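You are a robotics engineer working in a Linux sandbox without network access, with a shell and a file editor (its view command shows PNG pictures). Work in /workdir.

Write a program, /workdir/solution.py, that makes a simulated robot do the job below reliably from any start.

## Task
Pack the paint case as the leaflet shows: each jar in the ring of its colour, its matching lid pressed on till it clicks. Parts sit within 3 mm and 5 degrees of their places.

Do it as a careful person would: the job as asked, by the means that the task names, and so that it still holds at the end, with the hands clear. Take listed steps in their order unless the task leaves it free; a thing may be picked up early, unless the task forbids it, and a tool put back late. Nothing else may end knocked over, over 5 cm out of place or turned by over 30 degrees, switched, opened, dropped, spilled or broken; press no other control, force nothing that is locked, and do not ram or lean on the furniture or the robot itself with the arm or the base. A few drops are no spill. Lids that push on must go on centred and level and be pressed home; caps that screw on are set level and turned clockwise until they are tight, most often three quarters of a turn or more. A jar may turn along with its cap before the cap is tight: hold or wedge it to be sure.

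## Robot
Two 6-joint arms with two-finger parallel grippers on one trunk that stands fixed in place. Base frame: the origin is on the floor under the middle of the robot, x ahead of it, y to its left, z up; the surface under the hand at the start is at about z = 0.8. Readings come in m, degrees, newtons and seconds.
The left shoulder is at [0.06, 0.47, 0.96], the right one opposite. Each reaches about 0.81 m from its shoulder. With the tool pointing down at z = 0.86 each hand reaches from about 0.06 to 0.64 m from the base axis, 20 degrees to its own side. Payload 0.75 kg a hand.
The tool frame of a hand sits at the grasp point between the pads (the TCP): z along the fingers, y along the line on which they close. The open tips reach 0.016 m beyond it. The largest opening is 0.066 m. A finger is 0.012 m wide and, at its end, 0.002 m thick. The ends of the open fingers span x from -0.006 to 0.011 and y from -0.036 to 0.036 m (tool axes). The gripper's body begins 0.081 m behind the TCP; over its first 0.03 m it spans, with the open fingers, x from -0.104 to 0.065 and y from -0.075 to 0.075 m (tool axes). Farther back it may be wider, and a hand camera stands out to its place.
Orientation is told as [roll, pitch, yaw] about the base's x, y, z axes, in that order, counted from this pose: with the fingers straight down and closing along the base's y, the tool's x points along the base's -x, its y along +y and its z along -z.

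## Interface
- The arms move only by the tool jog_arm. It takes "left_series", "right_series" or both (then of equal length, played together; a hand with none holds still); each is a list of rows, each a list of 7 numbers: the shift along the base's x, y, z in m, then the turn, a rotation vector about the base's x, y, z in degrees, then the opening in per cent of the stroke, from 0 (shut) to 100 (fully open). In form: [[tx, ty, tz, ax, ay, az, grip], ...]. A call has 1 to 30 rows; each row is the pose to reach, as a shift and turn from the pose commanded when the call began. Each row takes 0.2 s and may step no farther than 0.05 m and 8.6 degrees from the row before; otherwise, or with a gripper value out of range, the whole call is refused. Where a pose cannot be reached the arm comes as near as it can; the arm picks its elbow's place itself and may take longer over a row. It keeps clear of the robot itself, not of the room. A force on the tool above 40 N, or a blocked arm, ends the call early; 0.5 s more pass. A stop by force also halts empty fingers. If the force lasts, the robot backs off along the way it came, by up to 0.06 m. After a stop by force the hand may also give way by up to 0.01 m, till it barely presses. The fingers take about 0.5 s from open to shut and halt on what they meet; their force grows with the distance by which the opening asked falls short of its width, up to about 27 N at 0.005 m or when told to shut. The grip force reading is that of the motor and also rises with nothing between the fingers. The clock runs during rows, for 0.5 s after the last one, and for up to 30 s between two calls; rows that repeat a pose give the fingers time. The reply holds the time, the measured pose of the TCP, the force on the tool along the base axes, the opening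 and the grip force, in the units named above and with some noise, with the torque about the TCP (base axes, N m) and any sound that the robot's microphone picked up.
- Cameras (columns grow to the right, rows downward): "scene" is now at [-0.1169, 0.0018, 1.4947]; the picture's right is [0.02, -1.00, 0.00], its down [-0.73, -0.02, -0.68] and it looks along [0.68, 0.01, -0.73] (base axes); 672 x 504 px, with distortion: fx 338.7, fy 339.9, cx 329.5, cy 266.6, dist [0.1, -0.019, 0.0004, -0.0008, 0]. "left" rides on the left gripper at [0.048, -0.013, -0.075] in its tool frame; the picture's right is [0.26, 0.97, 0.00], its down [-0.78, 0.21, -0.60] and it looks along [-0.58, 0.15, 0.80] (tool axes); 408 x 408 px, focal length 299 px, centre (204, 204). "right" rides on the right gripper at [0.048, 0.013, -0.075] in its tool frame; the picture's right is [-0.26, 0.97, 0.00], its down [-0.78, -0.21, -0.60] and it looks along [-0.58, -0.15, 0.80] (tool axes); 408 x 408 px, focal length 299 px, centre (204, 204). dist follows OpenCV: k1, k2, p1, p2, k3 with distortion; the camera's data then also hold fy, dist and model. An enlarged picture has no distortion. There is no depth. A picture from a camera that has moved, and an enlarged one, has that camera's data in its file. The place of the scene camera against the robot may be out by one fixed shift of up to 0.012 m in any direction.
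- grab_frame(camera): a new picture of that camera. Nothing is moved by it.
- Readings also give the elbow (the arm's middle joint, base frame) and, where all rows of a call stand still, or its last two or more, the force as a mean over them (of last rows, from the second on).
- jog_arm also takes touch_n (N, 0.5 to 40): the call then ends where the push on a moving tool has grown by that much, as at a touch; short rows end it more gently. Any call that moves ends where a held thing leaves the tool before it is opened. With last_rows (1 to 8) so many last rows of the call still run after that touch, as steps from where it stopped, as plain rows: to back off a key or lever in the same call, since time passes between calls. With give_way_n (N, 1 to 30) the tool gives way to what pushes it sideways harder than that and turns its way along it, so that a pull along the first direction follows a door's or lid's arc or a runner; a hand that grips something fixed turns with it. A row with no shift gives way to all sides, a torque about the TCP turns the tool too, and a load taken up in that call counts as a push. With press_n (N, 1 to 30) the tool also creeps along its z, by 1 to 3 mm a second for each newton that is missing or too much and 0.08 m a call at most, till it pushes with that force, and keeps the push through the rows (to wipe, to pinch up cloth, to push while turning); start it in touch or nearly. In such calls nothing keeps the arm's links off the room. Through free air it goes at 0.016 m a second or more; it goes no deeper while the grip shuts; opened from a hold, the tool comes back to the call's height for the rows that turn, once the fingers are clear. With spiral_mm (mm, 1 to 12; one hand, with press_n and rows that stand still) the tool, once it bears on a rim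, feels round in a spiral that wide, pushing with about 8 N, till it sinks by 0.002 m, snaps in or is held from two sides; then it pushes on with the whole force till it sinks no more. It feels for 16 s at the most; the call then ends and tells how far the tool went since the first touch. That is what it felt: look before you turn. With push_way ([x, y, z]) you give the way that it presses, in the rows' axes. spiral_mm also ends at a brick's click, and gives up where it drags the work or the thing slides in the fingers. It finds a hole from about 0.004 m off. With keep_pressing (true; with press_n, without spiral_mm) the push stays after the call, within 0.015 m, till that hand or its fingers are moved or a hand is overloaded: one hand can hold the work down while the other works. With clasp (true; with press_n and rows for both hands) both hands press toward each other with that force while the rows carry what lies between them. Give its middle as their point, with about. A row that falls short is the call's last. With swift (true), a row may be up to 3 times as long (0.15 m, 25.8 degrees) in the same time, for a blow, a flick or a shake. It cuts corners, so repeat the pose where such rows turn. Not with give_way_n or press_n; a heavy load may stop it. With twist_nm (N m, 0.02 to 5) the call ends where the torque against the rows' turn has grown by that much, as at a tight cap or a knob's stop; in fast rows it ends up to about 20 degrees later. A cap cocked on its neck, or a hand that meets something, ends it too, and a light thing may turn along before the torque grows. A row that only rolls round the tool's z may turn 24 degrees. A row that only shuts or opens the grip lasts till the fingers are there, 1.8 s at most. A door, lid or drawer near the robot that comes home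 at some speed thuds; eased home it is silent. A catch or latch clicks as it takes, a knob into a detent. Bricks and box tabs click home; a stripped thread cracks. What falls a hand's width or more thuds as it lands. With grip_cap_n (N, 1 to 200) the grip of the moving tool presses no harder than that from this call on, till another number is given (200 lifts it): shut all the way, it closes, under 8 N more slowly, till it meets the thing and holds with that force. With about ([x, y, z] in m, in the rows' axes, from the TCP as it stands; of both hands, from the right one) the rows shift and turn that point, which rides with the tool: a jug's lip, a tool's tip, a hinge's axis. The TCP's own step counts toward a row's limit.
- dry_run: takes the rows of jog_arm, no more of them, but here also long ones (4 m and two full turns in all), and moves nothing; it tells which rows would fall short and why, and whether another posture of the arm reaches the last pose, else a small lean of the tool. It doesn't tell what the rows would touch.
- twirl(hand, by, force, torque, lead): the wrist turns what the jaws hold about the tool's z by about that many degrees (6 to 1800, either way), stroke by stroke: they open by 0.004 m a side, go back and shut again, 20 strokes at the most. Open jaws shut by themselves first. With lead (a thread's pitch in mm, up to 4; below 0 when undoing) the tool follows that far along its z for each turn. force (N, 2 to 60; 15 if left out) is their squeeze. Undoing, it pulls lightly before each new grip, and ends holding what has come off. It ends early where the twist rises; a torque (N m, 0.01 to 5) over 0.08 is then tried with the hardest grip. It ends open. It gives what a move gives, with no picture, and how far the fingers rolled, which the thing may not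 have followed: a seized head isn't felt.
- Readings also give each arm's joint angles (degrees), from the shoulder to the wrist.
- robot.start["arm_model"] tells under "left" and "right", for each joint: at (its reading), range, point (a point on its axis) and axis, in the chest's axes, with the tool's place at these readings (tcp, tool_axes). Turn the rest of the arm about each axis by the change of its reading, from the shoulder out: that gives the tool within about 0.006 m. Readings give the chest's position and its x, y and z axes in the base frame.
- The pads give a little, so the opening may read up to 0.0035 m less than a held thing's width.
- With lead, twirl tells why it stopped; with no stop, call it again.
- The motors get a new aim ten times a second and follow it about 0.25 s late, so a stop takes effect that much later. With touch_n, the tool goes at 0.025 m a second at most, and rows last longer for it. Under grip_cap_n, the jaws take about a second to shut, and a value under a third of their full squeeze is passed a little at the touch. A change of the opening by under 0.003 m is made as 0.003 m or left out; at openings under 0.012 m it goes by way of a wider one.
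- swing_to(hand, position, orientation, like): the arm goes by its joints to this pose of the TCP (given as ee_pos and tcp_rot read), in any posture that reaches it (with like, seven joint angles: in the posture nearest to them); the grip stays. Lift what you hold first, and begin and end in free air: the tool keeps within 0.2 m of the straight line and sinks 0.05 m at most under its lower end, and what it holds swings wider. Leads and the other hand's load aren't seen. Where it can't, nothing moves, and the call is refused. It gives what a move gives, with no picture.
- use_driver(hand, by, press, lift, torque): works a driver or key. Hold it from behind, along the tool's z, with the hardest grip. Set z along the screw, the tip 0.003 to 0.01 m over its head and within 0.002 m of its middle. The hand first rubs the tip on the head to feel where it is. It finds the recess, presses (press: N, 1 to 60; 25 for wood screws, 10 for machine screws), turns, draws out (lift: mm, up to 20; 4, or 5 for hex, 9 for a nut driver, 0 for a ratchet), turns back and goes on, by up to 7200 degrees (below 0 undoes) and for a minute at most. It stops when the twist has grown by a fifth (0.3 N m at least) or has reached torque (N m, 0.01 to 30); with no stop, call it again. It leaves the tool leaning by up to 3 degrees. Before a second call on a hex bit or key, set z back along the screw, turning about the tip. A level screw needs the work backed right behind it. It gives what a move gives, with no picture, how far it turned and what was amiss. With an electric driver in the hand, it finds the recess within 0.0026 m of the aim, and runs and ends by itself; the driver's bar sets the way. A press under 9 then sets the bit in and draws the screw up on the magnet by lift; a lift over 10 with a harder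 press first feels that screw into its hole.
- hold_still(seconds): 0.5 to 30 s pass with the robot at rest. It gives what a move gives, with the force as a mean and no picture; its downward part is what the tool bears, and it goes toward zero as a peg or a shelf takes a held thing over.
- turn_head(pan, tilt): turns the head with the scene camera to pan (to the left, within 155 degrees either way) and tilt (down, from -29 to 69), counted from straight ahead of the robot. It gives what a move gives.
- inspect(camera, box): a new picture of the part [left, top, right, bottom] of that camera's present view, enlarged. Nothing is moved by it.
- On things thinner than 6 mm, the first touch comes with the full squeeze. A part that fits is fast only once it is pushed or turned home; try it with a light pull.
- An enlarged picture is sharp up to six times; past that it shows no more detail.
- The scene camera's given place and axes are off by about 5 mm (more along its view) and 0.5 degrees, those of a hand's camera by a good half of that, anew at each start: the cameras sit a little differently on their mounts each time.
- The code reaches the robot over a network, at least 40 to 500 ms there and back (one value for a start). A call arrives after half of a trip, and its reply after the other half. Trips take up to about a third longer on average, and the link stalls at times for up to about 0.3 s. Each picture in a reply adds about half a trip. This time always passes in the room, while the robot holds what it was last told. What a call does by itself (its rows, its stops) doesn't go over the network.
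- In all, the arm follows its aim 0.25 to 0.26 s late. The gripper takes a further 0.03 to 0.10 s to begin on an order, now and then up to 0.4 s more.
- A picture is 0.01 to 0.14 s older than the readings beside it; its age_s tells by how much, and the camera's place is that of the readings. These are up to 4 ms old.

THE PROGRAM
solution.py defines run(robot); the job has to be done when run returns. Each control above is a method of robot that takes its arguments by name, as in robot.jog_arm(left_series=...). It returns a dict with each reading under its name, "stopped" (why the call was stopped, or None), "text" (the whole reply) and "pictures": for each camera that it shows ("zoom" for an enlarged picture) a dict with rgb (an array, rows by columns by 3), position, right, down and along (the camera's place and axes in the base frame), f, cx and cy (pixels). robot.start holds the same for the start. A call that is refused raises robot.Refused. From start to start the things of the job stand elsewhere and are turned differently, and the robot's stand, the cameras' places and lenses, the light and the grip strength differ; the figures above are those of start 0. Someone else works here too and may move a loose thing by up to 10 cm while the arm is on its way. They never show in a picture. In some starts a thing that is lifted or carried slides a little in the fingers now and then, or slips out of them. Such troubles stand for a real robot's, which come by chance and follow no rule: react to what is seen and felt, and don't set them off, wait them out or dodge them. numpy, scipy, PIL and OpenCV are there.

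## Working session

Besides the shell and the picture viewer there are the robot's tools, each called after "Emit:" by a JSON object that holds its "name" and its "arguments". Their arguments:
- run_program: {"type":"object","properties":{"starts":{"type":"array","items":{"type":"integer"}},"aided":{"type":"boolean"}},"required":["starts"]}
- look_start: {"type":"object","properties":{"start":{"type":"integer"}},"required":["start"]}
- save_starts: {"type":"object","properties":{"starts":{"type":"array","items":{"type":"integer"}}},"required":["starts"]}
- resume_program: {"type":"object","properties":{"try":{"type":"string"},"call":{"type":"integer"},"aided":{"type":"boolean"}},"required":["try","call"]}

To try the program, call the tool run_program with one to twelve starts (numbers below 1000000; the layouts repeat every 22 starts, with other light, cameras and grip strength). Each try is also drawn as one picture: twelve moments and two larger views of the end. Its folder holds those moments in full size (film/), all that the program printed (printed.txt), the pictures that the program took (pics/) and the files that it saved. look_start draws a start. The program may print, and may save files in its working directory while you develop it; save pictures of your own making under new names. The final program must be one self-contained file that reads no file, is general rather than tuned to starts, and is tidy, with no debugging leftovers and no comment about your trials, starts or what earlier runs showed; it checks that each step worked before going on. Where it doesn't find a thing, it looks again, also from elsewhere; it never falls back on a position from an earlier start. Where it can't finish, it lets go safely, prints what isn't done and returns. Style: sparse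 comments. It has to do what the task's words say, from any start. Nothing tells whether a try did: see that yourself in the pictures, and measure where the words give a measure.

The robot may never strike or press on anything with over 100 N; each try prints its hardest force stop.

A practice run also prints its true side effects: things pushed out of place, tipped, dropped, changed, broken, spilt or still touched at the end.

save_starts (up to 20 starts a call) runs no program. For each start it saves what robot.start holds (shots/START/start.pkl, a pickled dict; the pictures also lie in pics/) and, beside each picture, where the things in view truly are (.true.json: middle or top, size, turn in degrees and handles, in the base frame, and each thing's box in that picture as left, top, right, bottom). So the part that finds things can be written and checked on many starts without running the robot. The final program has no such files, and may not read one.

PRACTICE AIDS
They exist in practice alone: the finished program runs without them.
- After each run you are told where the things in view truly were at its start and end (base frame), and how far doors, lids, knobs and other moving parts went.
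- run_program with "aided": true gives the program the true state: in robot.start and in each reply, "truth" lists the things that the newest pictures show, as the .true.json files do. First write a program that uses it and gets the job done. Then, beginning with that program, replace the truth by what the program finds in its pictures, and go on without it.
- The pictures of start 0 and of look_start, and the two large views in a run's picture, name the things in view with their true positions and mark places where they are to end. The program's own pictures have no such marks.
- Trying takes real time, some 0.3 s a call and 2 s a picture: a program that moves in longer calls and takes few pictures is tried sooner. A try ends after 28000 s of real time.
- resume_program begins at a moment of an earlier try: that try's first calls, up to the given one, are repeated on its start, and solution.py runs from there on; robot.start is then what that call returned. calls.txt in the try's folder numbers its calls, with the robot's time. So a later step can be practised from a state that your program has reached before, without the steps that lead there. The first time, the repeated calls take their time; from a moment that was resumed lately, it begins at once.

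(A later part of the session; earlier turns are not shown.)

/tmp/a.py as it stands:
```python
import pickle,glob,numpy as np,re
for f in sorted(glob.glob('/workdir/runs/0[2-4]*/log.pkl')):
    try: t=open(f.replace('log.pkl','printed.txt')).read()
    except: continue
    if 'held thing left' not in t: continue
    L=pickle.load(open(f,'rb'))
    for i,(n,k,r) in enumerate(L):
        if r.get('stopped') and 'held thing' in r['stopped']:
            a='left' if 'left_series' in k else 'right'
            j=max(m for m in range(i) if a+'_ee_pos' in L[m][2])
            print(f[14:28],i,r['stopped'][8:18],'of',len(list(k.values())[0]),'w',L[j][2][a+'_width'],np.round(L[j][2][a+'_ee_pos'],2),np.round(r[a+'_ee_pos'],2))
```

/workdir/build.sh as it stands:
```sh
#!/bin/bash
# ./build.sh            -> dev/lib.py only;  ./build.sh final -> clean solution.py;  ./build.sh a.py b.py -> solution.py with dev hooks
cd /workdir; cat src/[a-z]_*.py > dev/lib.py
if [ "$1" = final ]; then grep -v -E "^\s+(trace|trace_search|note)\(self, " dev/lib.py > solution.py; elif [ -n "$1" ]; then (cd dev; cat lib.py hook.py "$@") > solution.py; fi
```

View /tmp/m.jpg

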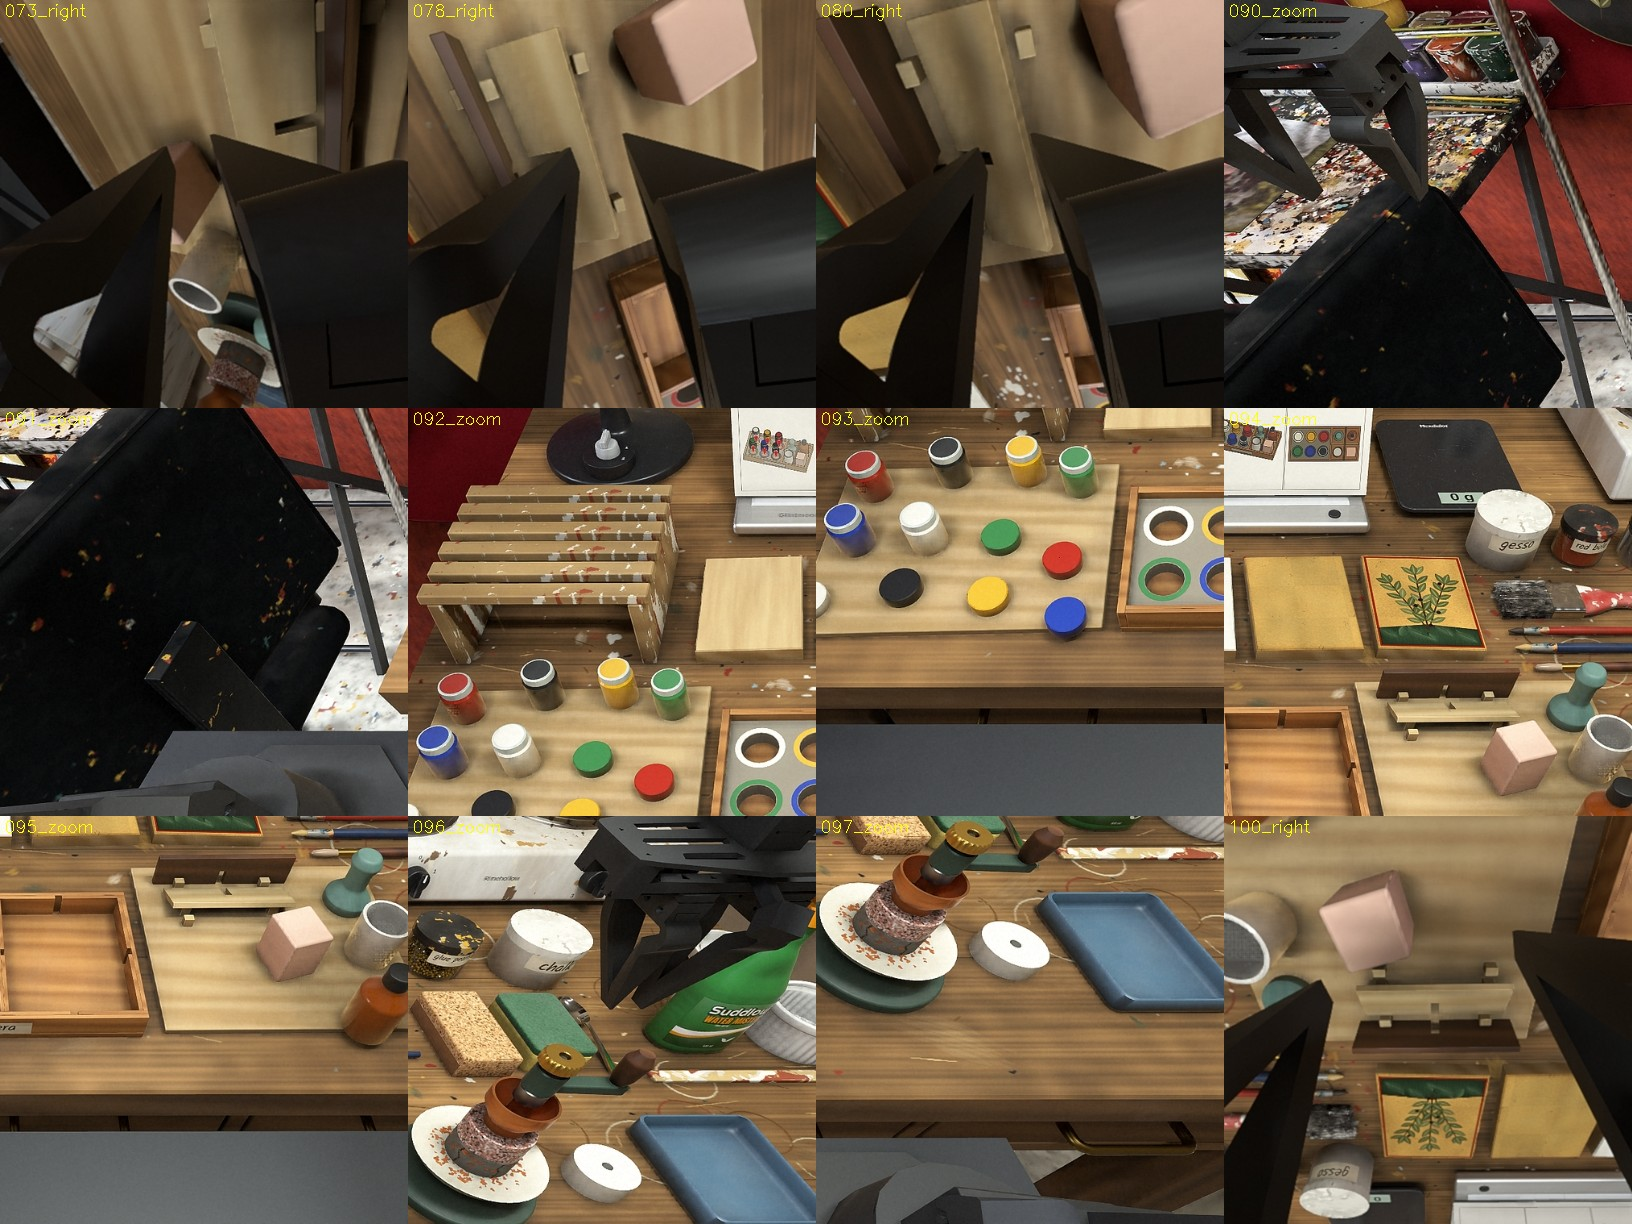

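```bash
cd /workdir && ./build.sh final && python3 dev/unused.py; awk 'length>120' solution.py | wc -l; grep -n "note(\|trace(\|trace_search(\|truth" solution.py; wc -l solution.py; cp solution.py keep/final_061.py; rm -rf keep/src_061; cp -r src keep/src_061
```

```text
unused def run
stored never loaded set()
undefined set()
long [] lines 2383
0
33:    sine, cosine = np.linalg.norm(v), (np.trace(R) - 1) / 2
948:        self.note(pose(rz(yaw) @ ry(pitch) @ rx(roll) @ DOWN, reply[self.name + '_ee_pos']))
950:    def note(self, reading):
2383 solution.py
```

Emit:
{"name": "run_program", "arguments": {"starts": [2068,2069,2070,2071,2072,2073,2074,2075,2076,2077,2078,2079]}}

```text
start 2068: the program ran to its end; ended at 1087 s after 642 calls; force stops 0; side effects: none; picture: runs/061_start2068/film.png
truly, at the start (base frame, m): beech paint case middle [0.47, -0.001, 0.817], turned -96.0 degrees; white pigment jar middle [0.47, 0.384, 0.831], turned -90.0 degrees; yellow pigment jar middle [0.57, 0.323, 0.831], turned -31.0 degrees; red pigment jar middle [0.54, 0.456, 0.831], turned -90.0 degrees; green pigment jar middle [0.603, 0.256, 0.826], turned 166.0 degrees; blue pigment jar middle [0.481, 0.487, 0.831], turned 134.0 degrees; black pigment jar middle [0.526, 0.388, 0.831], turned 139.0 degrees; pale divider middle [0.5, -0.275, 0.828], turned -90.0 degrees; dark divider middle [0.55, -0.275, 0.828], turned -90.0 degrees; teal stone muller middle [0.522, -0.451, 0.841], turned 79.0 degrees; brown binder bottle middle [0.37, -0.243, 0.851], turned -89.0 degrees; white mixing cup middle [0.454, -0.394, 0.836], turned 92.0 degrees; pink brush soap middle [0.459, -0.274, 0.837], turned 171.0 degrees; white jar lid middle [0.395, 0.502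, 0.812], turned 68.0 degrees; yellow jar lid middle [0.392, 0.363, 0.814], turned 127.0 degrees; red jar lid middle [0.47, 0.24, 0.814], turned -90.0 degrees
truly, at the end (base frame, m): beech paint case middle [0.47, -0.001, 0.817], turned -96.0 degrees; white pigment jar middle [0.514, 0.115, 0.832], turned -137.0 degrees; yellow pigment jar middle [0.508, 0.058, 0.832], turned -58.0 degrees; red pigment jar middle [0.502, 0.0, 0.832], turned -116.0 degrees; green pigment jar middle [0.451, 0.122, 0.832], turned 62.0 degrees; blue pigment jar middle [0.444, 0.065, 0.832], turned 89.0 degrees; black pigment jar middle [0.438, 0.007, 0.832], turned 135.0 degrees; pale divider middle [0.46, -0.093, 0.829], turned 84.0 degrees; dark divider middle [0.459, -0.094, 0.829], turned 174.0 degrees; teal stone muller middle [0.499, -0.066, 0.845], turned 174.0 degrees; brown binder bottle middle [0.492, -0.128, 0.852], turned -86.0 degrees; white mixing cup middle [0.429, -0.058, 0.837], turned 136.0 degrees; pink brush soap middle [0.422, -0.12, 0.838], turned 174.0 degrees; white jar lid middle [0.514, 0.115, 0.852], turned -52.0 degrees; yellow jar lid middle [0.508, 0.058, 0.852], turned 53.0 degrees; red jar lid middle [0.502, 0.0, 0.852], turned -150.0 degrees
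The case is packed.

start 2069: the program ran to its end; ended at 1088 s after 739 calls; force stops 0; side effects: none; picture: runs/061_start2069/film.png
truly, at the start (base frame, m): beech paint case middle [0.421, 0.057, 0.817], turned -94.0 degrees; white pigment jar middle [0.411, 0.435, 0.831], turned -87.0 degrees; yellow pigment jar middle [0.503, 0.333, 0.831], turned -81.0 degrees; red pigment jar middle [0.506, 0.522, 0.831], turned -4.0 degrees; green pigment jar middle [0.54, 0.268, 0.827], turned 81.0 degrees; blue pigment jar middle [0.407, 0.507, 0.831], turned -87.0 degrees; black pigment jar middle [0.475, 0.418, 0.831], turned 8.0 degrees; pale divider middle [0.45, -0.225, 0.828], turned -90.0 degrees; dark divider middle [0.5, -0.225, 0.828], turned -90.0 degrees; teal stone muller middle [0.509, -0.402, 0.84], turned -107.0 degrees; brown binder bottle middle [0.328, -0.218, 0.851], turned -86.0 degrees; white mixing cup middle [0.351, -0.356, 0.836], turned 56.0 degrees; pink brush soap middle [0.385, -0.243, 0.837], turned 1.0 degrees; white jar lid middle [0.316, 0.504, 0.814], turned 3.0 degrees; yellow jar lid middle [0.345, 0.359, 0.814], turned -87.0 degrees; red jar lid middle [0.418, 0.291, 0.814], turned -87.0 degrees
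truly, at the end (base frame, m): beech paint case middle [0.421, 0.057, 0.817], turned -94.0 degrees; white pigment jar middle [0.461, 0.174, 0.832], turned -130.0 degrees; yellow pigment jar middle [0.457, 0.117, 0.832], turned -105.0 degrees; red pigment jar middle [0.453, 0.059, 0.832], turned -63.0 degrees; green pigment jar middle [0.398, 0.178, 0.832], turned 23.0 degrees; blue pigment jar middle [0.394, 0.122, 0.832], turned -147.0 degrees; black pigment jar middle [0.39, 0.064, 0.832], turned -46.0 degrees; pale divider middle [0.414, -0.036, 0.829], turned -94.0 degrees; dark divider middle [0.414, -0.036, 0.829], turned 176.0 degrees; teal stone muller middle [0.452, -0.008, 0.845], turned 31.0 degrees; brown binder bottle middle [0.448, -0.07, 0.852], turned -80.0 degrees; white mixing cup middle [0.381, -0.002, 0.837], turned 82.0 degrees; pink brush soap middle [0.376, -0.064, 0.838], turned 86.0 degrees; white jar lid middle [0.461, 0.174, 0.852], turned -50.0 degrees; yellow jar lid middle [0.457, 0.117, 0.852], turned -120.0 degrees; red jar lid middle [0.453, 0.059, 0.852], turned -149.0 degrees
the left arm was stopped: stopped in row 10 (left hand): the held thing left the tool; the commanded pose is now the measured one
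the left arm was stopped: stopped in row 10 (left hand): the held thing left the tool; the commanded pose is now the measured one
The case is packed.

start 2070: the program ran to its end; ended at 994 s after 624 calls; force stops 0; side effects: none; picture: runs/061_start2070/film.png
truly, at the start (base frame, m): beech paint case middle [0.356, -0.051, 0.817], turned -101.0 degrees; white pigment jar middle [0.37, 0.334, 0.831], turned -90.0 degrees; yellow pigment jar middle [0.469, 0.249, 0.831], turned 169.0 degrees; red pigment jar middle [0.46, 0.401, 0.831], turned 55.0 degrees; green pigment jar middle [0.471, 0.189, 0.831], turned -150.0 degrees; blue pigment jar middle [0.37, 0.406, 0.831], turned -90.0 degrees; black pigment jar middle [0.44, 0.334, 0.831], turned -90.0 degrees; pale divider middle [0.422, -0.348, 0.828], turned -91.0 degrees; dark divider middle [0.472, -0.349, 0.828], turned -91.0 degrees; teal stone muller middle [0.372, -0.454, 0.844], turned -49.0 degrees; brown binder bottle middle [0.368, -0.264, 0.851], turned -91.0 degrees; white mixing cup middle [0.237, -0.311, 0.822], turned -101.0 degrees; pink brush soap middle [0.294, -0.466, 0.837], turned 36.0 degrees; white jar lid middle [0.296, 0.446, 0.814], turned 162.0 degrees; yellow jar lid middle [0.3, 0.262, 0.814], turned -90.0 degrees; red jar lid middle [0.37, 0.19, 0.814], turned -90.0 degrees
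truly, at the end (base frame, m): beech paint case middle [0.356, -0.05, 0.817], turned -101.0 degrees; white pigment jar middle [0.41, 0.062, 0.832], turned -131.0 degrees; yellow pigment jar middle [0.399, 0.005, 0.832], turned 147.0 degrees; red pigment jar middle [0.388, -0.052, 0.832], turned 35.0 degrees; green pigment jar middle [0.347, 0.074, 0.832], turned 169.0 degrees; blue pigment jar middle [0.336, 0.017, 0.832], turned -140.0 degrees; black pigment jar middle [0.325, -0.04, 0.832], turned -140.0 degrees; pale divider middle [0.338, -0.142, 0.829], turned -101.0 degrees; dark divider middle [0.338, -0.142, 0.829], turned 169.0 degrees; teal stone muller middle [0.378, -0.118, 0.845], turned 0.0 degrees; brown binder bottle middle [0.368, -0.179, 0.852], turned -82.0 degrees; white mixing cup middle [0.31, -0.105, 0.837], turned -38.0 degrees; pink brush soap middle [0.299, -0.167, 0.838], turned 79.0 degrees; white jar lid middle [0.41, 0.062, 0.852], turned 34.0 degrees; yellow jar lid middle [0.399, 0.005, 0.852], turned -34.0 degrees; red jar lid middle [0.388, -0.052, 0.852], turned -139.0 degrees
The case is packed.

start 2071: the program ran to its end; ended at 1307 s after 716 calls; force stops 0; side effects: none; picture: runs/061_start2071/film.png
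truly, at the start (base frame, m): beech paint case middle [0.478, 0.053, 0.817], turned -88.0 degrees; white pigment jar middle [0.478, 0.424, 0.831], turned -141.0 degrees; yellow pigment jar middle [0.613, 0.362, 0.818], turned 93.0 degrees; red pigment jar middle [0.547, 0.54, 0.831], turned -70.0 degrees; green pigment jar middle [0.54, 0.29, 0.831], turned -90.0 degrees; blue pigment jar middle [0.473, 0.525, 0.831], turned -102.0 degrees; black pigment jar middle [0.613, 0.45, 0.818], turned -87.0 degrees; pale divider middle [0.494, -0.233, 0.828], turned -85.0 degrees; dark divider middle [0.544, -0.229, 0.828], turned -85.0 degrees; teal stone muller middle [0.526, -0.356, 0.844], turned -85.0 degrees; brown binder bottle middle [0.431, -0.158, 0.851], turned -37.0 degrees; white mixing cup middle [0.356, -0.365, 0.832], turned -43.0 degrees; pink brush soap middle [0.35, -0.271, 0.834], turned -83.0 degrees; white jar lid middle [0.384, 0.501, 0.814], turned 24.0 degrees; yellow jar lid middle [0.373, 0.373, 0.814], turned -93.0 degrees; red jar lid middle [0.441, 0.303, 0.814], turned -110.0 degrees
truly, at the end (base frame, m): beech paint case middle [0.478, 0.054, 0.817], turned -88.0 degrees; white pigment jar middle [0.505, 0.175, 0.832], turned 169.0 degrees; yellow pigment jar middle [0.507, 0.117, 0.832], turned 47.0 degrees; red pigment jar middle [0.509, 0.059, 0.832], turned -126.0 degrees; green pigment jar middle [0.442, 0.172, 0.832], turned -119.0 degrees; blue pigment jar middle [0.444, 0.114, 0.832], turned -151.0 degrees; black pigment jar middle [0.446, 0.057, 0.832], turned -12.0 degrees; pale divider middle [0.482, -0.039, 0.829], turned -88.0 degrees; dark divider middle [0.482, -0.039, 0.829], turned -178.0 degrees; teal stone muller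 middle [0.514, -0.008, 0.845], turned -23.0 degrees; brown binder bottle middle [0.518, -0.068, 0.852], turned -36.0 degrees; white mixing cup middle [0.444, -0.01, 0.837], turned -141.0 degrees; pink brush soap middle [0.448, -0.071, 0.838], turned -177.0 degrees; white jar lid middle [0.505, 0.175, 0.852], turned -33.0 degrees; yellow jar lid middle [0.507, 0.117, 0.852], turned -148.0 degrees; red jar lid middle [0.509, 0.059, 0.852], turned -25.0 degrees
The case is packed.

start 2072: the program ran to its end; ended at 1044 s after 653 calls; force stops 0; side effects: none; picture: runs/061_start2072/film.png
truly, at the start (base frame, m): beech paint case middle [0.516, -0.08, 0.817], turned -90.0 degrees; white pigment jar middle [0.535, 0.335, 0.831], turned -91.0 degrees; yellow pigment jar middle [0.603, 0.261, 0.831], turned -91.0 degrees; red pigment jar middle [0.607, 0.405, 0.831], turned -91.0 degrees; green pigment jar middle [0.629, 0.19, 0.831], turned 133.0 degrees; blue pigment jar middle [0.537, 0.407, 0.831], turned -91.0 degrees; black pigment jar middle [0.632, 0.325, 0.831], turned -22.0 degrees; pale divider middle [0.569, -0.356, 0.828], turned -90.0 degrees; dark divider middle [0.619, -0.356, 0.828], turned -90.0 degrees; teal stone muller middle [0.45, -0.405, 0.844], turned 137.0 degrees; brown binder bottle middle [0.489, -0.306, 0.851], turned -90.0 degrees; white mixing cup middle [0.401, -0.52, 0.828], turned -103.0 degrees; pink brush soap middle [0.525, -0.39, 0.837], turned -148.0 degrees; white jar lid middle [0.43, 0.406, 0.813], turned 166.0 degrees; yellow jar lid middle [0.463, 0.265, 0.814], turned -91.0 degrees; red jar lid middle [0.531, 0.191, 0.814], turned -91.0 degrees
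truly, at the end (base frame, m): beech paint case middle [0.516, -0.08, 0.817], turned -90.0 degrees; white pigment jar middle [0.547, 0.04, 0.832], turned -97.0 degrees; yellow pigment jar middle [0.548, -0.018, 0.832], turned -148.0 degrees; red pigment jar middle [0.548, -0.076, 0.832], turned -70.0 degrees; green pigment jar middle [0.484, 0.041, 0.832], turned 114.0 degrees; blue pigment jar middle [0.484, -0.018, 0.832], turned -164.0 degrees; black pigment jar middle [0.485, -0.076, 0.832], turned -81.0 degrees; pale divider middle [0.516, -0.173, 0.829], turned 90.0 degrees; dark divider middle [0.516, -0.173, 0.829], turned -180.0 degrees; teal stone muller middle [0.552, -0.142, 0.845], turned 157.0 degrees; brown binder bottle middle [0.552, -0.205, 0.852], turned -70.0 degrees; white mixing cup middle [0.481, -0.142, 0.837], turned -42.0 degrees; pink brush soap middle [0.481, -0.203, 0.838], turned -90.0 degrees; white jar lid middle [0.547, 0.04, 0.852], turned -85.0 degrees; yellow jar lid middle [0.548, -0.018, 0.852], turned -48.0 degrees; red jar lid middle [0.548, -0.076, 0.852], turned -93.0 degrees
the green lid is not where it was
The case is packed.

start 2073: the program ran to its end; ended at 1076 s after 681 calls; force stops 1, the hardest at 49 N; side effects: none; picture: runs/061_start2073/film.png
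truly, at the start (base frame, m): beech paint case middle [0.45, 0.058, 0.817], turned -96.0 degrees; white pigment jar middle [0.42, 0.434, 0.831], turned -90.0 degrees; yellow pigment jar middle [0.49, 0.362, 0.831], turned -90.0 degrees; red pigment jar middle [0.539, 0.546, 0.827], turned 118.0 degrees; green pigment jar middle [0.49, 0.29, 0.831], turned -90.0 degrees; blue pigment jar middle [0.441, 0.493, 0.831], turned 20.0 degrees; black pigment jar middle [0.521, 0.426, 0.831], turned 171.0 degrees; pale divider middle [0.436, -0.231, 0.828], turned -90.0 degrees; dark divider middle [0.486, -0.231, 0.828], turned -90.0 degrees; teal stone muller middle [0.502, -0.385, 0.844], turned 135.0 degrees; brown binder bottle middle [0.341, -0.165, 0.851], turned 175.0 degrees; white mixing cup middle [0.355, -0.386, 0.836], turned 107.0 degrees; pink brush soap middle [0.394, -0.238, 0.837], turned -179.0 degrees; white jar lid middle [0.321, 0.543, 0.811], turned 171.0 degrees; yellow jar lid middle [0.331, 0.369, 0.814], turned -156.0 degrees; red jar lid middle [0.42, 0.29, 0.814], turned -90.0 degrees
truly, at the end (base frame, m): beech paint case middle [0.45, 0.058, 0.817], turned -96.0 degrees; white pigment jar middle [0.493, 0.174, 0.832], turned -137.0 degrees; yellow pigment jar middle [0.487, 0.117, 0.832], turned -126.0 degrees; red pigment jar middle [0.482, 0.058, 0.832], turned 66.0 degrees; green pigment jar middle [0.43, 0.18, 0.832], turned -126.0 degrees; blue pigment jar middle [0.424, 0.124, 0.832], turned -36.0 degrees; black pigment jar middle [0.418, 0.066, 0.832], turned 115.0 degrees; pale divider middle [0.44, -0.035, 0.829], turned 84.0 degrees; dark divider middle [0.44, -0.035, 0.829], turned 174.0 degrees; teal stone muller middle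 [0.479, -0.008, 0.845], turned -170.0 degrees; brown binder bottle middle [0.472, -0.069, 0.852], turned 170.0 degrees; white mixing cup middle [0.408, 0.0, 0.837], turned 112.0 degrees; pink brush soap middle [0.403, -0.062, 0.838], turned -96.0 degrees; white jar lid middle [0.493, 0.174, 0.852], turned 110.0 degrees; yellow jar lid middle [0.487, 0.117, 0.852], turned 129.0 degrees; red jar lid middle [0.482, 0.058, 0.852], turned -150.0 degrees
the green lid has not clicked
The case is packed.

start 2074: the program ran to its end; ended at 1020 s after 685 calls; force stops 0; side effects: none; picture: runs/061_start2074/film.png
truly, at the start (base frame, m): beech paint case middle [0.38, 0.01, 0.817], turned -90.0 degrees; white pigment jar middle [0.37, 0.384, 0.831], turned -90.0 degrees; yellow pigment jar middle [0.44, 0.312, 0.831], turned -90.0 degrees; red pigment jar middle [0.463, 0.51, 0.827], turned -144.0 degrees; green pigment jar middle [0.49, 0.424, 0.827], turned -78.0 degrees; blue pigment jar middle [0.342, 0.461, 0.831], turned -49.0 degrees; black pigment jar middle [0.43, 0.41, 0.831], turned -5.0 degrees; pale divider middle [0.4, -0.275, 0.828], turned -90.0 degrees; dark divider middle [0.45, -0.275, 0.828], turned -90.0 degrees; teal stone muller middle [0.438, -0.403, 0.844], turned 67.0 degrees; brown binder bottle middle [0.33, -0.198, 0.851], turned 144.0 degrees; white mixing cup middle [0.3, -0.432, 0.836], turned -67.0 degrees; pink brush soap middle [0.307, -0.299, 0.837], turned 11.0 degrees; white jar lid middle [0.264, 0.452, 0.813], turned 54.0 degrees; yellow jar lid middle [0.293, 0.323, 0.814], turned 106.0 degrees; red jar lid middle [0.311, 0.217, 0.814], turned 81.0 degrees
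truly, at the end (base frame, m): beech paint case middle [0.38, 0.01, 0.817], turned -90.0 degrees; white pigment jar middle [0.412, 0.13, 0.832], turned -129.0 degrees; yellow pigment jar middle [0.412, 0.072, 0.832], turned -109.0 degrees; red pigment jar middle [0.412, 0.014, 0.832], turned 87.0 degrees; green pigment jar middle [0.348, 0.131, 0.832], turned -128.0 degrees; blue pigment jar middle [0.348, 0.071, 0.832], turned -98.0 degrees; black pigment jar middle [0.349, 0.014, 0.832], turned -75.0 degrees; pale divider middle [0.38, -0.082, 0.829], turned -90.0 degrees; dark divider middle [0.38, -0.083, 0.829], turned -180.0 degrees; teal stone muller middle [0.415, -0.052, 0.845], turned 56.0 degrees; brown binder bottle middle [0.416, -0.114, 0.852], turned 144.0 degrees; white mixing cup middle [0.346, -0.052, 0.837], turned -16.0 degrees; pink brush soap middle [0.345, -0.113, 0.838], turned 90.0 degrees; white jar lid middle [0.412, 0.13, 0.852], turned -55.0 degrees; yellow jar lid middle [0.412, 0.072, 0.852], turned 87.0 degrees; red jar lid middle [0.412, 0.014, 0.852], turned 53.0 degrees
the muller is caught on the way down
the muller is caught on the way down
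the muller is caught on the way down
the right arm was stopped: stopped in row 9 (right hand): the held thing left the tool; the commanded pose is now the measured one
the muller has to be taken in another way
the red lid is not where it was
The case is packed.

start 2075: the program ran to its end; ended at 911 s after 628 calls; force stops 0; side effects: none; picture: runs/061_start2075/film.png
truly, at the start (base frame, m): beech paint case middle [0.409, 0.054, 0.817], turned -82.0 degrees; white pigment jar middle [0.37, 0.434, 0.831], turned -90.0 degrees; yellow pigment jar middle [0.471, 0.354, 0.831], turned 161.0 degrees; red pigment jar middle [0.431, 0.522, 0.831], turned -128.0 degrees; green pigment jar middle [0.513, 0.277, 0.818], turned 94.0 degrees; blue pigment jar middle [0.337, 0.526, 0.831], turned -68.0 degrees; black pigment jar middle [0.466, 0.414, 0.831], turned 8.0 degrees; pale divider middle [0.4, -0.225, 0.828], turned -90.0 degrees; dark divider middle [0.45, -0.225, 0.828], turned -90.0 degrees; teal stone muller middle [0.388, -0.4, 0.841], turned -124.0 degrees; brown binder bottle middle [0.351, -0.176, 0.851], turned -1.0 degrees; white mixing cup middle [0.282, -0.355, 0.836], turned -109.0 degrees; pink brush soap middle [0.288, -0.249, 0.837], turned 142.0 degrees; white jar lid middle [0.267, 0.538, 0.812], turned 76.0 degrees; yellow jar lid middle [0.3, 0.362, 0.814], turned -90.0 degrees; red jar lid middle [0.37, 0.29, 0.814], turned -90.0 degrees
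truly, at the end (base frame, m): beech paint case middle [0.409, 0.054, 0.817], turned -82.0 degrees; white pigment jar middle [0.424, 0.177, 0.832], turned -122.0 degrees; yellow pigment jar middle [0.431, 0.12, 0.832], turned 119.0 degrees; red pigment jar middle [0.44, 0.063, 0.832], turned 171.0 degrees; green pigment jar middle [0.36, 0.169, 0.832], turned 51.0 degrees; blue pigment jar middle [0.368, 0.112, 0.832], turned -133.0 degrees; black pigment jar middle [0.376, 0.054, 0.832], turned -36.0 degrees; pale divider middle [0.421, -0.039, 0.829], turned -82.0 degrees; dark divider middle [0.421, -0.038, 0.829], turned -172.0 degrees; teal stone muller middle [0.451, -0.003, 0.845], turned -34.0 degrees; brown binder bottle middle [0.46, -0.064, 0.852], turned -3.0 degrees; white mixing cup middle [0.382, -0.011, 0.837], turned -71.0 degrees; pink brush soap middle [0.392, -0.073, 0.838], turned -172.0 degrees; white jar lid middle [0.424, 0.177, 0.852], turned 73.0 degrees; yellow jar lid middle [0.431, 0.12, 0.852], turned -114.0 degrees; red jar lid middle [0.44, 0.063, 0.852], turned -60.0 degrees
The case is packed.

start 2076: the program ran to its end; ended at 1162 s after 614 calls; force stops 0; side effects: none; picture: runs/061_start2076/film.png
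truly, at the start (base frame, m): beech paint case middle [0.38, 0.01, 0.817], turned -90.0 degrees; white pigment jar middle [0.357, 0.364, 0.831], turned 26.0 degrees; yellow pigment jar middle [0.44, 0.312, 0.831], turned -90.0 degrees; red pigment jar middle [0.427, 0.456, 0.831], turned -90.0 degrees; green pigment jar middle [0.445, 0.206, 0.831], turned -70.0 degrees; blue pigment jar middle [0.37, 0.456, 0.831], turned -90.0 degrees; black pigment jar middle [0.427, 0.399, 0.831], turned -92.0 degrees; pale divider middle [0.388, -0.263, 0.828], turned -86.0 degrees; dark divider middle [0.438, -0.259, 0.828], turned -86.0 degrees; teal stone muller middle [0.458, -0.401, 0.844], turned 155.0 degrees; brown binder bottle middle [0.321, -0.235, 0.851], turned 92.0 degrees; white mixing cup middle [0.276, -0.381, 0.836], turned 82.0 degrees; pink brush soap middle [0.311, -0.303, 0.837], turned -86.0 degrees; white jar lid middle [0.306, 0.482, 0.814], turned -165.0 degrees; yellow jar lid middle [0.3, 0.312, 0.814], turned -90.0 degrees; red jar lid middle [0.376, 0.222, 0.814], turned -167.0 degrees
truly, at the end (base frame, m): beech paint case middle [0.38, 0.01, 0.817], turned -90.0 degrees; white pigment jar middle [0.412, 0.13, 0.832], turned -4.0 degrees; yellow pigment jar middle [0.412, 0.072, 0.832], turned -121.0 degrees; red pigment jar middle [0.413, 0.015, 0.832], turned -100.0 degrees; green pigment jar middle [0.348, 0.13, 0.832], turned -88.0 degrees; blue pigment jar middle [0.348, 0.072, 0.832], turned -138.0 degrees; black pigment jar middle [0.348, 0.014, 0.832], turned -142.0 degrees; pale divider middle [0.38, -0.083, 0.829], turned -90.0 degrees; dark divider middle [0.38, -0.084, 0.829], turned 180.0 degrees; teal stone muller middle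 [0.413, -0.053, 0.845], turned -165.0 degrees; brown binder bottle middle [0.415, -0.113, 0.852], turned 92.0 degrees; white mixing cup middle [0.345, -0.053, 0.837], turned 112.0 degrees; pink brush soap middle [0.345, -0.113, 0.838], turned 0.0 degrees; white jar lid middle [0.412, 0.13, 0.852], turned 154.0 degrees; yellow jar lid middle [0.412, 0.072, 0.852], turned -111.0 degrees; red jar lid middle [0.413, 0.015, 0.852], turned -116.0 degrees
The case is packed.

start 2077: the program ran to its end; ended at 868 s after 590 calls; force stops 0; side effects: none; picture: runs/061_start2077/film.png
truly, at the start (base frame, m): beech paint case middle [0.36, -0.041, 0.817], turned -90.0 degrees; white pigment jar middle [0.383, 0.319, 0.831], turned -89.0 degrees; yellow pigment jar middle [0.472, 0.234, 0.831], turned -125.0 degrees; red pigment jar middle [0.451, 0.392, 0.831], turned -89.0 degrees; green pigment jar middle [0.457, 0.176, 0.831], turned -89.0 degrees; blue pigment jar middle [0.381, 0.391, 0.831], turned -89.0 degrees; black pigment jar middle [0.47, 0.313, 0.831], turned 171.0 degrees; pale divider middle [0.423, -0.311, 0.828], turned -90.0 degrees; dark divider middle [0.473, -0.311, 0.828], turned -90.0 degrees; teal stone muller middle [0.444, -0.436, 0.844], turned -90.0 degrees; brown binder bottle middle [0.294, -0.407, 0.851], turned 11.0 degrees; white mixing cup middle [0.377, -0.437, 0.836], turned -149.0 degrees; pink brush soap middle [0.367, -0.353, 0.837], turned 15.0 degrees; white jar lid middle [0.31, 0.415, 0.814], turned 94.0 degrees; yellow jar lid middle [0.315, 0.245, 0.814], turned -89.0 degrees; red jar lid middle [0.356, 0.181, 0.814], turned -94.0 degrees
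truly, at the end (base frame, m): beech paint case middle [0.36, -0.041, 0.817], turned -90.0 degrees; white pigment jar middle [0.391, 0.08, 0.832], turned 0.0 degrees; yellow pigment jar middle [0.391, 0.022, 0.832], turned -156.0 degrees; red pigment jar middle [0.392, -0.036, 0.832], turned -137.0 degrees; green pigment jar middle [0.327, 0.079, 0.832], turned -109.0 degrees; blue pigment jar middle [0.328, 0.022, 0.832], turned -138.0 degrees; black pigment jar middle [0.328, -0.037, 0.832], turned 131.0 degrees; pale divider middle [0.36, -0.134, 0.829], turned -90.0 degrees; dark divider middle [0.36, -0.134, 0.829], turned -180.0 degrees; teal stone muller middle [0.395, -0.102, 0.845], turned -45.0 degrees; brown binder bottle middle [0.396, -0.165, 0.852], turned 42.0 degrees; white mixing cup middle [0.325, -0.103, 0.837], turned -88.0 degrees; pink brush soap middle [0.325, -0.165, 0.838], turned 90.0 degrees; white jar lid middle [0.391, 0.08, 0.852], turned 34.0 degrees; yellow jar lid middle [0.391, 0.022, 0.852], turned -18.0 degrees; red jar lid middle [0.392, -0.036, 0.852], turned -23.0 degrees
The case is packed.

start 2078: the program ran to its end; ended at 848 s after 588 calls; force stops 0; side effects: none; picture: runs/061_start2078/film.png
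truly, at the start (base frame, m): beech paint case middle [0.402, -0.045, 0.817], turned -85.0 degrees; white pigment jar middle [0.383, 0.31, 0.831], turned 138.0 degrees; yellow pigment jar middle [0.459, 0.258, 0.831], turned -86.0 degrees; red pigment jar middle [0.478, 0.42, 0.831], turned -169.0 degrees; green pigment jar middle [0.464, 0.186, 0.831], turned -86.0 degrees; blue pigment jar middle [0.408, 0.395, 0.831], turned 8.0 degrees; black pigment jar middle [0.453, 0.329, 0.831], turned -86.0 degrees; pale divider middle [0.402, -0.328, 0.828], turned -92.0 degrees; dark divider middle [0.452, -0.33, 0.828], turned -92.0 degrees; teal stone muller middle [0.433, -0.468, 0.844], turned 106.0 degrees; brown binder bottle middle [0.331, -0.292, 0.851], turned -14.0 degrees; white mixing cup middle [0.275, -0.465, 0.836], turned 124.0 degrees; pink brush soap middle [0.286, -0.354, 0.837], turned -1.0 degrees; white jar lid middle [0.291, 0.42, 0.814], turned 100.0 degrees; yellow jar lid middle [0.319, 0.248, 0.814], turned -86.0 degrees; red jar lid middle [0.394, 0.181, 0.814], turned -86.0 degrees
truly, at the end (base frame, m): beech paint case middle [0.402, -0.045, 0.817], turned -85.0 degrees; white pigment jar middle [0.422, 0.077, 0.832], turned 113.0 degrees; yellow pigment jar middle [0.428, 0.02, 0.832], turned -111.0 degrees; red pigment jar middle [0.434, -0.038, 0.832], turned 96.0 degrees; green pigment jar middle [0.359, 0.072, 0.832], turned -100.0 degrees; blue pigment jar middle [0.364, 0.014, 0.832], turned -77.0 degrees; black pigment jar middle [0.37, -0.044, 0.832], turned -101.0 degrees; pale divider middle [0.41, -0.138, 0.829], turned -85.0 degrees; dark divider middle [0.41, -0.138, 0.829], turned -175.0 degrees; teal stone muller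 middle [0.442, -0.103, 0.845], turned 151.0 degrees; brown binder bottle middle [0.448, -0.165, 0.852], turned -9.0 degrees; white mixing cup middle [0.373, -0.11, 0.837], turned -169.0 degrees; pink brush soap middle [0.377, -0.173, 0.838], turned 95.0 degrees; white jar lid middle [0.422, 0.077, 0.852], turned 45.0 degrees; yellow jar lid middle [0.428, 0.02, 0.852], turned -34.0 degrees; red jar lid middle [0.434, -0.038, 0.852], turned -139.0 degrees
The case is packed.

start 2079: the program ran to its end; ended at 1007 s after 679 calls; force stops 0; side effects: none; picture: runs/061_start2079/film.png
truly, at the start (base frame, m): beech paint case middle [0.444, 0.008, 0.817], turned -91.0 degrees; white pigment jar middle [0.457, 0.381, 0.831], turned -3.0 degrees; yellow pigment jar middle [0.562, 0.304, 0.831], turned -155.0 degrees; red pigment jar middle [0.607, 0.428, 0.818], turned 74.0 degrees; green pigment jar middle [0.571, 0.24, 0.831], turned 162.0 degrees; blue pigment jar middle [0.513, 0.459, 0.831], turned -127.0 degrees; black pigment jar middle [0.54, 0.384, 0.831], turned -90.0 degrees; pale divider middle [0.502, -0.265, 0.828], turned -87.0 degrees; dark divider middle [0.552, -0.262, 0.828], turned -87.0 degrees; teal stone muller middle [0.502, -0.383, 0.844], turned 104.0 degrees; brown binder bottle middle [0.441, -0.212, 0.851], turned -76.0 degrees; white mixing cup middle [0.404, -0.486, 0.822], turned 176.0 degrees; pink brush soap middle [0.388, -0.285, 0.837], turned -115.0 degrees; white jar lid middle [0.406, 0.503, 0.812], turned 35.0 degrees; yellow jar lid middle [0.36, 0.284, 0.812], turned 47.0 degrees; red jar lid middle [0.47, 0.24, 0.814], turned -90.0 degrees
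truly, at the end (base frame, m): beech paint case middle [0.444, 0.008, 0.817], turned -90.0 degrees; white pigment jar middle [0.477, 0.127, 0.832], turned -43.0 degrees; yellow pigment jar middle [0.475, 0.07, 0.832], turned 169.0 degrees; red pigment jar middle [0.475, 0.012, 0.832], turned 52.0 degrees; green pigment jar middle [0.413, 0.128, 0.832], turned 142.0 degrees; blue pigment jar middle [0.412, 0.071, 0.832], turned -178.0 degrees; black pigment jar middle [0.411, 0.013, 0.832], turned -128.0 degrees; pale divider middle [0.443, -0.086, 0.829], turned -90.0 degrees; dark divider middle [0.443, -0.086, 0.829], turned 179.0 degrees; teal stone muller middle [0.477, -0.056, 0.845], turned 144.0 degrees; brown binder bottle middle [0.477, -0.116, 0.852], turned -67.0 degrees; white mixing cup middle [0.408, -0.056, 0.837], turned -114.0 degrees; pink brush soap middle [0.407, -0.116, 0.838], turned 179.0 degrees; white jar lid middle [0.477, 0.127, 0.852], turned -97.0 degrees; yellow jar lid middle [0.475, 0.07, 0.852], turned -146.0 degrees; red jar lid middle [0.475, 0.012, 0.852], turned -136.0 degrees
the red lid is not where it was
The case is packed.
```

```bash
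cd /workdir && cat dev/ends.py dev/endpic.py; cat > /tmp/e61.txt <<'EOF'
2068 0.47 -0.001 -96 | 0.514 0.115 0.508 0.058 0.502 0.0 0.451 0.122 0.444 0.065 0.438 0.007 0.46 -0.093 0.459 -0.094 0.499 -0.066 0.492 -0.128 0.429 -0.058 0.422 -0.12
2069 0.421 0.057 -94 | 0.461 0.174 0.457 0.117 0.453 0.059 0.398 0.178 0.394 0.122 0.39 0.064 0.414 -0.036 0.414 -0.036 0.452 -0.008 0.448 -0.07 0.381 -0.002 0.376 -0.064
2070 0.356 -0.05 -101 | 0.41 0.062 0.399 0.005 0.388 -0.052 0.347 0.074 0.336 0.017 0.325 -0.04 0.338 -0.142 0.338 -0.142 0.378 -0.118 0.368 -0.179 0.31 -0.105 0.299 -0.167
2071 0.478 0.054 -88 | 0.505 0.175 0.507 0.117 0.509 0.059 0.442 0.172 0.444 0.114 0.446 0.057 0.482 -0.039 0.482 -0.039 0.514 -0.008 0.518 -0.068 0.444 -0.01 0.448 -0.071
2072 0.516 -0.08 -90 | 0.547 0.04 0.548 -0.018 0.548 -0.076 0.484 0.041 0.484 -0.018 0.485 -0.076 0.516 -0.173 0.516 -0.173 0.552 -0.142 0.552 -0.205 0.481 -0.142 0.481 -0.203
2073 0.45 0.058 -96 | 0.493 0.174 0.487 0.117 0.482 0.058 0.43 0.18 0.424 0.124 0.418 0.066 0.44 -0.035 0.44 -0.035 0.479 -0.008 0.472 -0.069 0.408 0.0 0.403 -0.062
2074 0.38 0.01 -90 | 0.412 0.13 0.412 0.072 0.412 0.014 0.348 0.131 0.348 0.071 0.349 0.014 0.38 -0.082 0.38 -0.083 0.415 -0.052 0.416 -0.114 0.346 -0.052 0.345 -0.113
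2075 0.409 0.054 -82 | 0.424 0.177 0.431 0.12 0.44 0.063 0.36 0.169 0.368 0.112 0.376 0.054 0.421 -0.039 0.421 -0.038 0.451 -0.003 0.46 -0.064 0.382 -0.011 0.392 -0.073
2076 0.38 0.01 -90 | 0.412 0.13 0.412 0.072 0.413 0.015 0.348 0.13 0.348 0.072 0.348 0.014 0.38 -0.083 0.38 -0.084 0.413 -0.053 0.415 -0.113 0.345 -0.053 0.345 -0.113
2077 0.36 -0.041 -90 | 0.391 0.08 0.391 0.022 0.392 -0.036 0.327 0.079 0.328 0.022 0.328 -0.037 0.36 -0.134 0.36 -0.134 0.395 -0.102 0.396 -0.165 0.325 -0.103 0.325 -0.165
2078 0.402 -0.045 -85 | 0.422 0.077 0.428 0.02 0.434 -0.038 0.359 0.072 0.364 0.014 0.37 -0.044 0.41 -0.138 0.41 -0.138 0.442 -0.103 0.448 -0.165 0.373 -0.11 0.377 -0.173
2079 0.444 0.008 -90.5 | 0.477 0.127 0.475 0.07 0.475 0.012 0.413 0.128 0.412 0.071 0.411 0.013 0.443 -0.086 0.443 -0.086 0.477 -0.056 0.477 -0.116 0.408 -0.056 0.407 -0.116
EOF
python3 dev/ends.py /tmp/e61.txt; python3 dev/endpic.py $(for s in $(seq 2068 2079); do echo 061_start$s; done); ls runs/061_start2069; cmp solution.py keep/final_061.py
```

```text
import sys,numpy as np
sys.path.insert(0,'/workdir/dev'); from final_off import *
names=list(G)[:8]+list(TOOLS)
for l in open(sys.argv[1]):
    a,b=l.split('|'); s,x,y,yaw=a.split(); v=np.array(b.split(),float).reshape(-1,2)
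    T={n:dict(centre=p) for n,p in zip(names,v)}; T['beech paint case']=dict(centre=np.array([x,y],float),yaw=float(yaw))
    o,r=offs(T); print(s,*o,'tools',np.hypot(*o.T),f'rms rest {r:.1f}')
import sys,glob,os,cv2,numpy as np
ims=[]
for run in sys.argv[1:]:
    fs=sorted(glob.glob(f'/workdir/runs/{run}/pics/*_zoom.png'),key=lambda f:int(os.path.basename(f).split('_')[0]))
    im=cv2.imread(fs[-1]); h,w=im.shape[:2]; im=im[int(h*.22):int(h*.80),int(w*.06):int(w*.94)]
    im=cv2.resize(im,(960,int(960*im.shape[0]/im.shape[1])),interpolation=cv2.INTER_CUBIC)
    cv2.putText(im,run,(4,20),0,.7,(0,255,255),2); ims.append(im)
if len(ims)%2: ims.append(ims[0]*0)
cv2.imwrite('/tmp/m.jpg',np.vstack([np.hstack(ims[i:i+2]) for i in range(0,len(ims),2)]),[1,92])
2068 [-0.2  1.2] [0.2 0.9] [-0.6  0.7] [-0.3  0.4] tools [1.2 0.9 1.  0.5] rms rest 0.6
2069 [0.6 0.8] [0.7 1.3] [-0.2 -0.5] [ 0.  -0.9] tools [1.  1.5 0.5 0.9] rms rest 0.7
2070 [ 0.5 -0.3] [0.3 1.4] [0.6 0.5] [1.6 1.4] tools [0.6 1.4 0.7 2.1] rms rest 0.4
2071 [ 1.2 -1.6] [-0.7  0. ] [ 0.4 -1.6] [-0.5 -0. ] tools [2.  0.7 1.6 0.5] rms rest 0.5
2072 [0.2 0.9] [1.2 0.7] [ 0.  -0.1] [-1.  -0.3] tools [0.9 1.4 0.2 1. ] rms rest 0.6
2073 [0.7 0.9] [0.1 0.1] [-0.1 -0.5] [0.1 0.8] tools [1.1 0.1 0.5 0.8] rms rest 0.7
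2074 [ 0.1 -0.1] [0.1 0.9] [0.1 0.9] [-0.9 -0.1] tools [0.2 0.9 0.9 0.9] rms rest 0.6
2075 [ 0.5 -0.8] [ 0.1 -0.2] [-1.  -0.2] [-0.2  1.2] tools [0.9 0.2 1.  1.2] rms rest 0.7
2076 [ 1.  -2.2] [-1.  -0.2] [ 1.  -0.2] [-1.  -0.2] tools [2.4 1.  1.  1.1] rms rest 0.6
2077 [-0.4 -0.1] [0.6 0.6] [ 0.2 -0.1] [ 0.2 -0.4] tools [0.4 0.8 0.2 0.5] rms rest 0.5
2078 [-0.6 -0.3] [-0.3  0. ] [0.1 0.4] [ 1.2 -1.4] tools [0.6 0.3 0.4 1.8] rms rest 0.5
2079 [ 1.6 -1. ] [-0.4 -0.5] [ 2.2 -0. ] [ 0.2 -0.5] tools [1.9 0.7 2.2 0.6] rms rest 0.8
calls.txt
film
film.png
pics
printed.txt
solution.py
```

View /tmp/m.jpg

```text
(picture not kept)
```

```bash
cd /workdir && head -5 runs/061_start2069/calls.txt | cut -c1-200; for s in 2069 2073 2074; do echo == $s; grep -n -i "stop\|click\|thud" runs/061_start$s/calls.txt | cut -c1-160 | head -20; done; cat dev/slips.py | head -30; for s in 2069 2074 2073; do echo $s; ls runs/061_start$s/pics | grep png | sort -n | sed 's/.png//;s/_left/l/;s/_right/r/;s/_zoom/z/' | tr '\n' ' '; echo; done
```

```text
1 4.1 s jog_arm
2 8.6 s jog_arm
3 9.8 s turn_head
4 9.9 s grab_frame
5 10.1 s inspect
== 2069
== 2073
== 2074
import pickle,sys,glob,re
for run in sys.argv[1:]:
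    txt=open(f'{run}/log.txt').read()
    if 'left the tool' not in txt: continue
    L=pickle.load(open(f'{run}/log.pkl','rb'))
    fetch=[(int(a),b) for a,b in re.findall(r'\[(\d+)\] fetch (.*?) (?:left|right)',txt)]
    grasp=[int(a) for a in re.findall(r'\[(\d+)\] grasp',txt)]
    for i,(n,k,r) in enumerate(L):
        if r.get('stopped') and 'left the tool' in r['stopped']:
            name=[b for a,b in fetch if a<i][-1]; g=[a for a in grasp if a<i][-1]; h=list(k)[0].split('_')[0]
            def tr(j):
                for t in L[j][2].get('truth',[]):
                    if all(w in t['name'].replace('jar lid','lid') for w in name.split()): return t['centre'],t['tilt']
            print(run[8:],i,name,'call',i-g,r['stopped'][11:17],'of',len(list(k.values())[0]),'dz',round(r[h+'_ee_pos'][2]-L[g][2][h+'_ee_pos'][2],3),'before',tr(g),'last held',tr(i-1),'after',tr(min(i+10,len(L)-1)))
2069
000l 000r 000_scene 005_scene 006z 007z 008z 009z 010z 011z 012z 013z 016l 018l 023r 025r 029r 033l 038r 040r 047r 050r 051z 053r 054z 058r 059z 067r 070r 072r 079r 082r 083z 085r 086z 094r 095z 101r 102z 104r 105z 112r 115r 117r 124r 126r 127z 129r 130z 139r 146r 149r 152r 154r 160r 163r 164z 166r 167z 176r 180r 185r 192r 195r 197r 199r 206r 208r 209z 211r 212z 225r 228r 231r 233r 239r 241r 242z 245r 246z 253r 256r 259r 261r 267r 269r 270z 273r 274z 281r 284r 286r 289r 295r 297r 298z 300r 301z 310r 313r 315z 317r 321l 323l 331z 332z 333z 334z 335z 336z 337z 338z 341l 343l 345l 351l 353l 354z 357l 358z 366l 368l 370l 377l 379l 380z 382l 383z 391l 393l 395l 404z 405z 406z 407z 408z 409z 410z 411z 413l 415l 417l 424l 426l 427z 429l 430z 438l 441l 443l 449l 451l 452z 454l 455z 463l 466l 468l 474l 476l 477z 479l 480z 488l 490l 493l 499l 501l 502z 504l 505z 513l 515l 517l 524l 526l 527z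 529l 530z 537l 539l 540z 550l 551z 554l 556l 562l 564l 565z 567l 568z 575l 577l 578z 589l 590z 592l 594l 600l 602l 603z 605l 606z 613l 615l 616z 628l 629z 631l 633l 639l 641l 642z 644l 645z 652l 655l 656z 665l 666z 668l 670l 676l 678l 679z 681l 682z 689l 692l 693z 702l 703z 705l 707l 713l 715l 716z 718l 719z 726l 728l 729z 738l 739z 741z 743l 746r 749r 751r 757r 760r 761z 763r 764z 772r 775r 777z 779l 782r 784z 786l 790r 
2074
000l 000r 000_scene 005_scene 006z 007z 008z 009z 010z 011z 012z 013z 016l 018l 023r 025r 029l 032l 035l 038l 042r 045r 052r 054r 055z 058r 059z 062r 063z 071r 074r 076r 083r 086r 087z 089r 090z 096r 097z 099r 100z 107r 109r 111r 118r 121r 122z 124r 125z 139r 140z 142r 143z 151r 152z 155r 156z 165z 166z 167z 168z 169z 170z 171z 172z 174r 177r 179r 185r 187r 188z 191r 192z 200r 203r 206r 208r 214r 216r 217z 219r 220z 229r 234r 237r 240r 242r 248r 250r 251z 254r 255z 263r 268r 274r 278r 281r 283r 285r 292r 294r 295z 297r 298z 306r 310r 312z 314r 317l 319l 326l 329l 330z 332l 333z 342l 344l 346l 352l 355l 356z 358l 359z 367l 369l 371l 378l 380l 381z 383l 384z 391l 393l 395l 402l 404l 405z 407l 408z 416l 418l 421l 427l 429l 430z 432l 433z 441l 443l 446l 452l 454l 455z 457l 458z 466l 468l 472z 473z 474z 475z 476z 477z 478z 479z 481l 483l 485l 491l 493l 494z 496l 497z 505l 507l 508z 516l 517z 519l 521l 527l 530l 531z 533l 534z 541l 543l 544z 554l 555z 557l 559l 566l 568l 569z 571l 572z 579l 581l 582z 590l 591z 593l 595l 602l 604l 605z 607l 608z 615l 617l 618z 629l 630z 634l 636l 642l 645l 646z 648l 649z 658l 659z 667l 669l 670z 679l 680z 682l 684l 690l 692l 693z 695l 696z 706l 707z 714l 716l 717z 725l 726z 728z 730l 734r 
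2073
000l 000r 000_scene 005_scene 006z 007z 008z 009z 010z 011z 012z 013z 016l 018l 023r 025r 029l 032l 035l 040r 042r 049r 053r 054z 057r 058z 062r 063z 066r 068z 071r 072z 081r 083r 085r 092r 095r 096z 098r 099z 105r 106z 108r 109z 116r 118r 120r 127r 130r 131z 133r 134z 143r 147r 154r 160r 163r 166r 168r 174r 176r 177z 180r 181z 189r 194r 200r 206r 211r 217r 220r 223r 225r 231r 233r 234z 237r 238z 246r 249r 252r 254r 260r 262r 263z 266r 267z 274r 277r 279r 282r 288r 290r 291z 293r 294z 303r 306r 308z 310r 314l 316l 322l 325l 326z 329l 330z 338l 340l 342l 349l 351l 352z 354l 355z 363l 365l 368l 374l 376l 377z 379l 380z 389l 391l 393l 399l 401l 402z 404l 405z 414l 416l 418l 424l 426l 427z 429l 430z 439l 441l 443l 449l 451l 452z 454l 455z 463l 465l 467l 473l 475l 476z 478l 479z 487l 489l 490z 499l 500z 502l 504l 511l 513l 514z 516l 517z 524l 526l 527z 537l 538z 541l 543l 549l 552l 553z 555l 556z 563l 565l 566z 578l 579z 581l 583l 589l 591l 592z 594l 595z 602l 605l 606z 617l 618z 620l 622l 628l 630l 631z 633l 634z 644l 645z 652l 654l 655z 665l 666z 668l 671l 677l 679l 680z 682l 683z 690l 692l 693z 707l 708z 712l 713z 722l 723z 725z 727l 730r 
```

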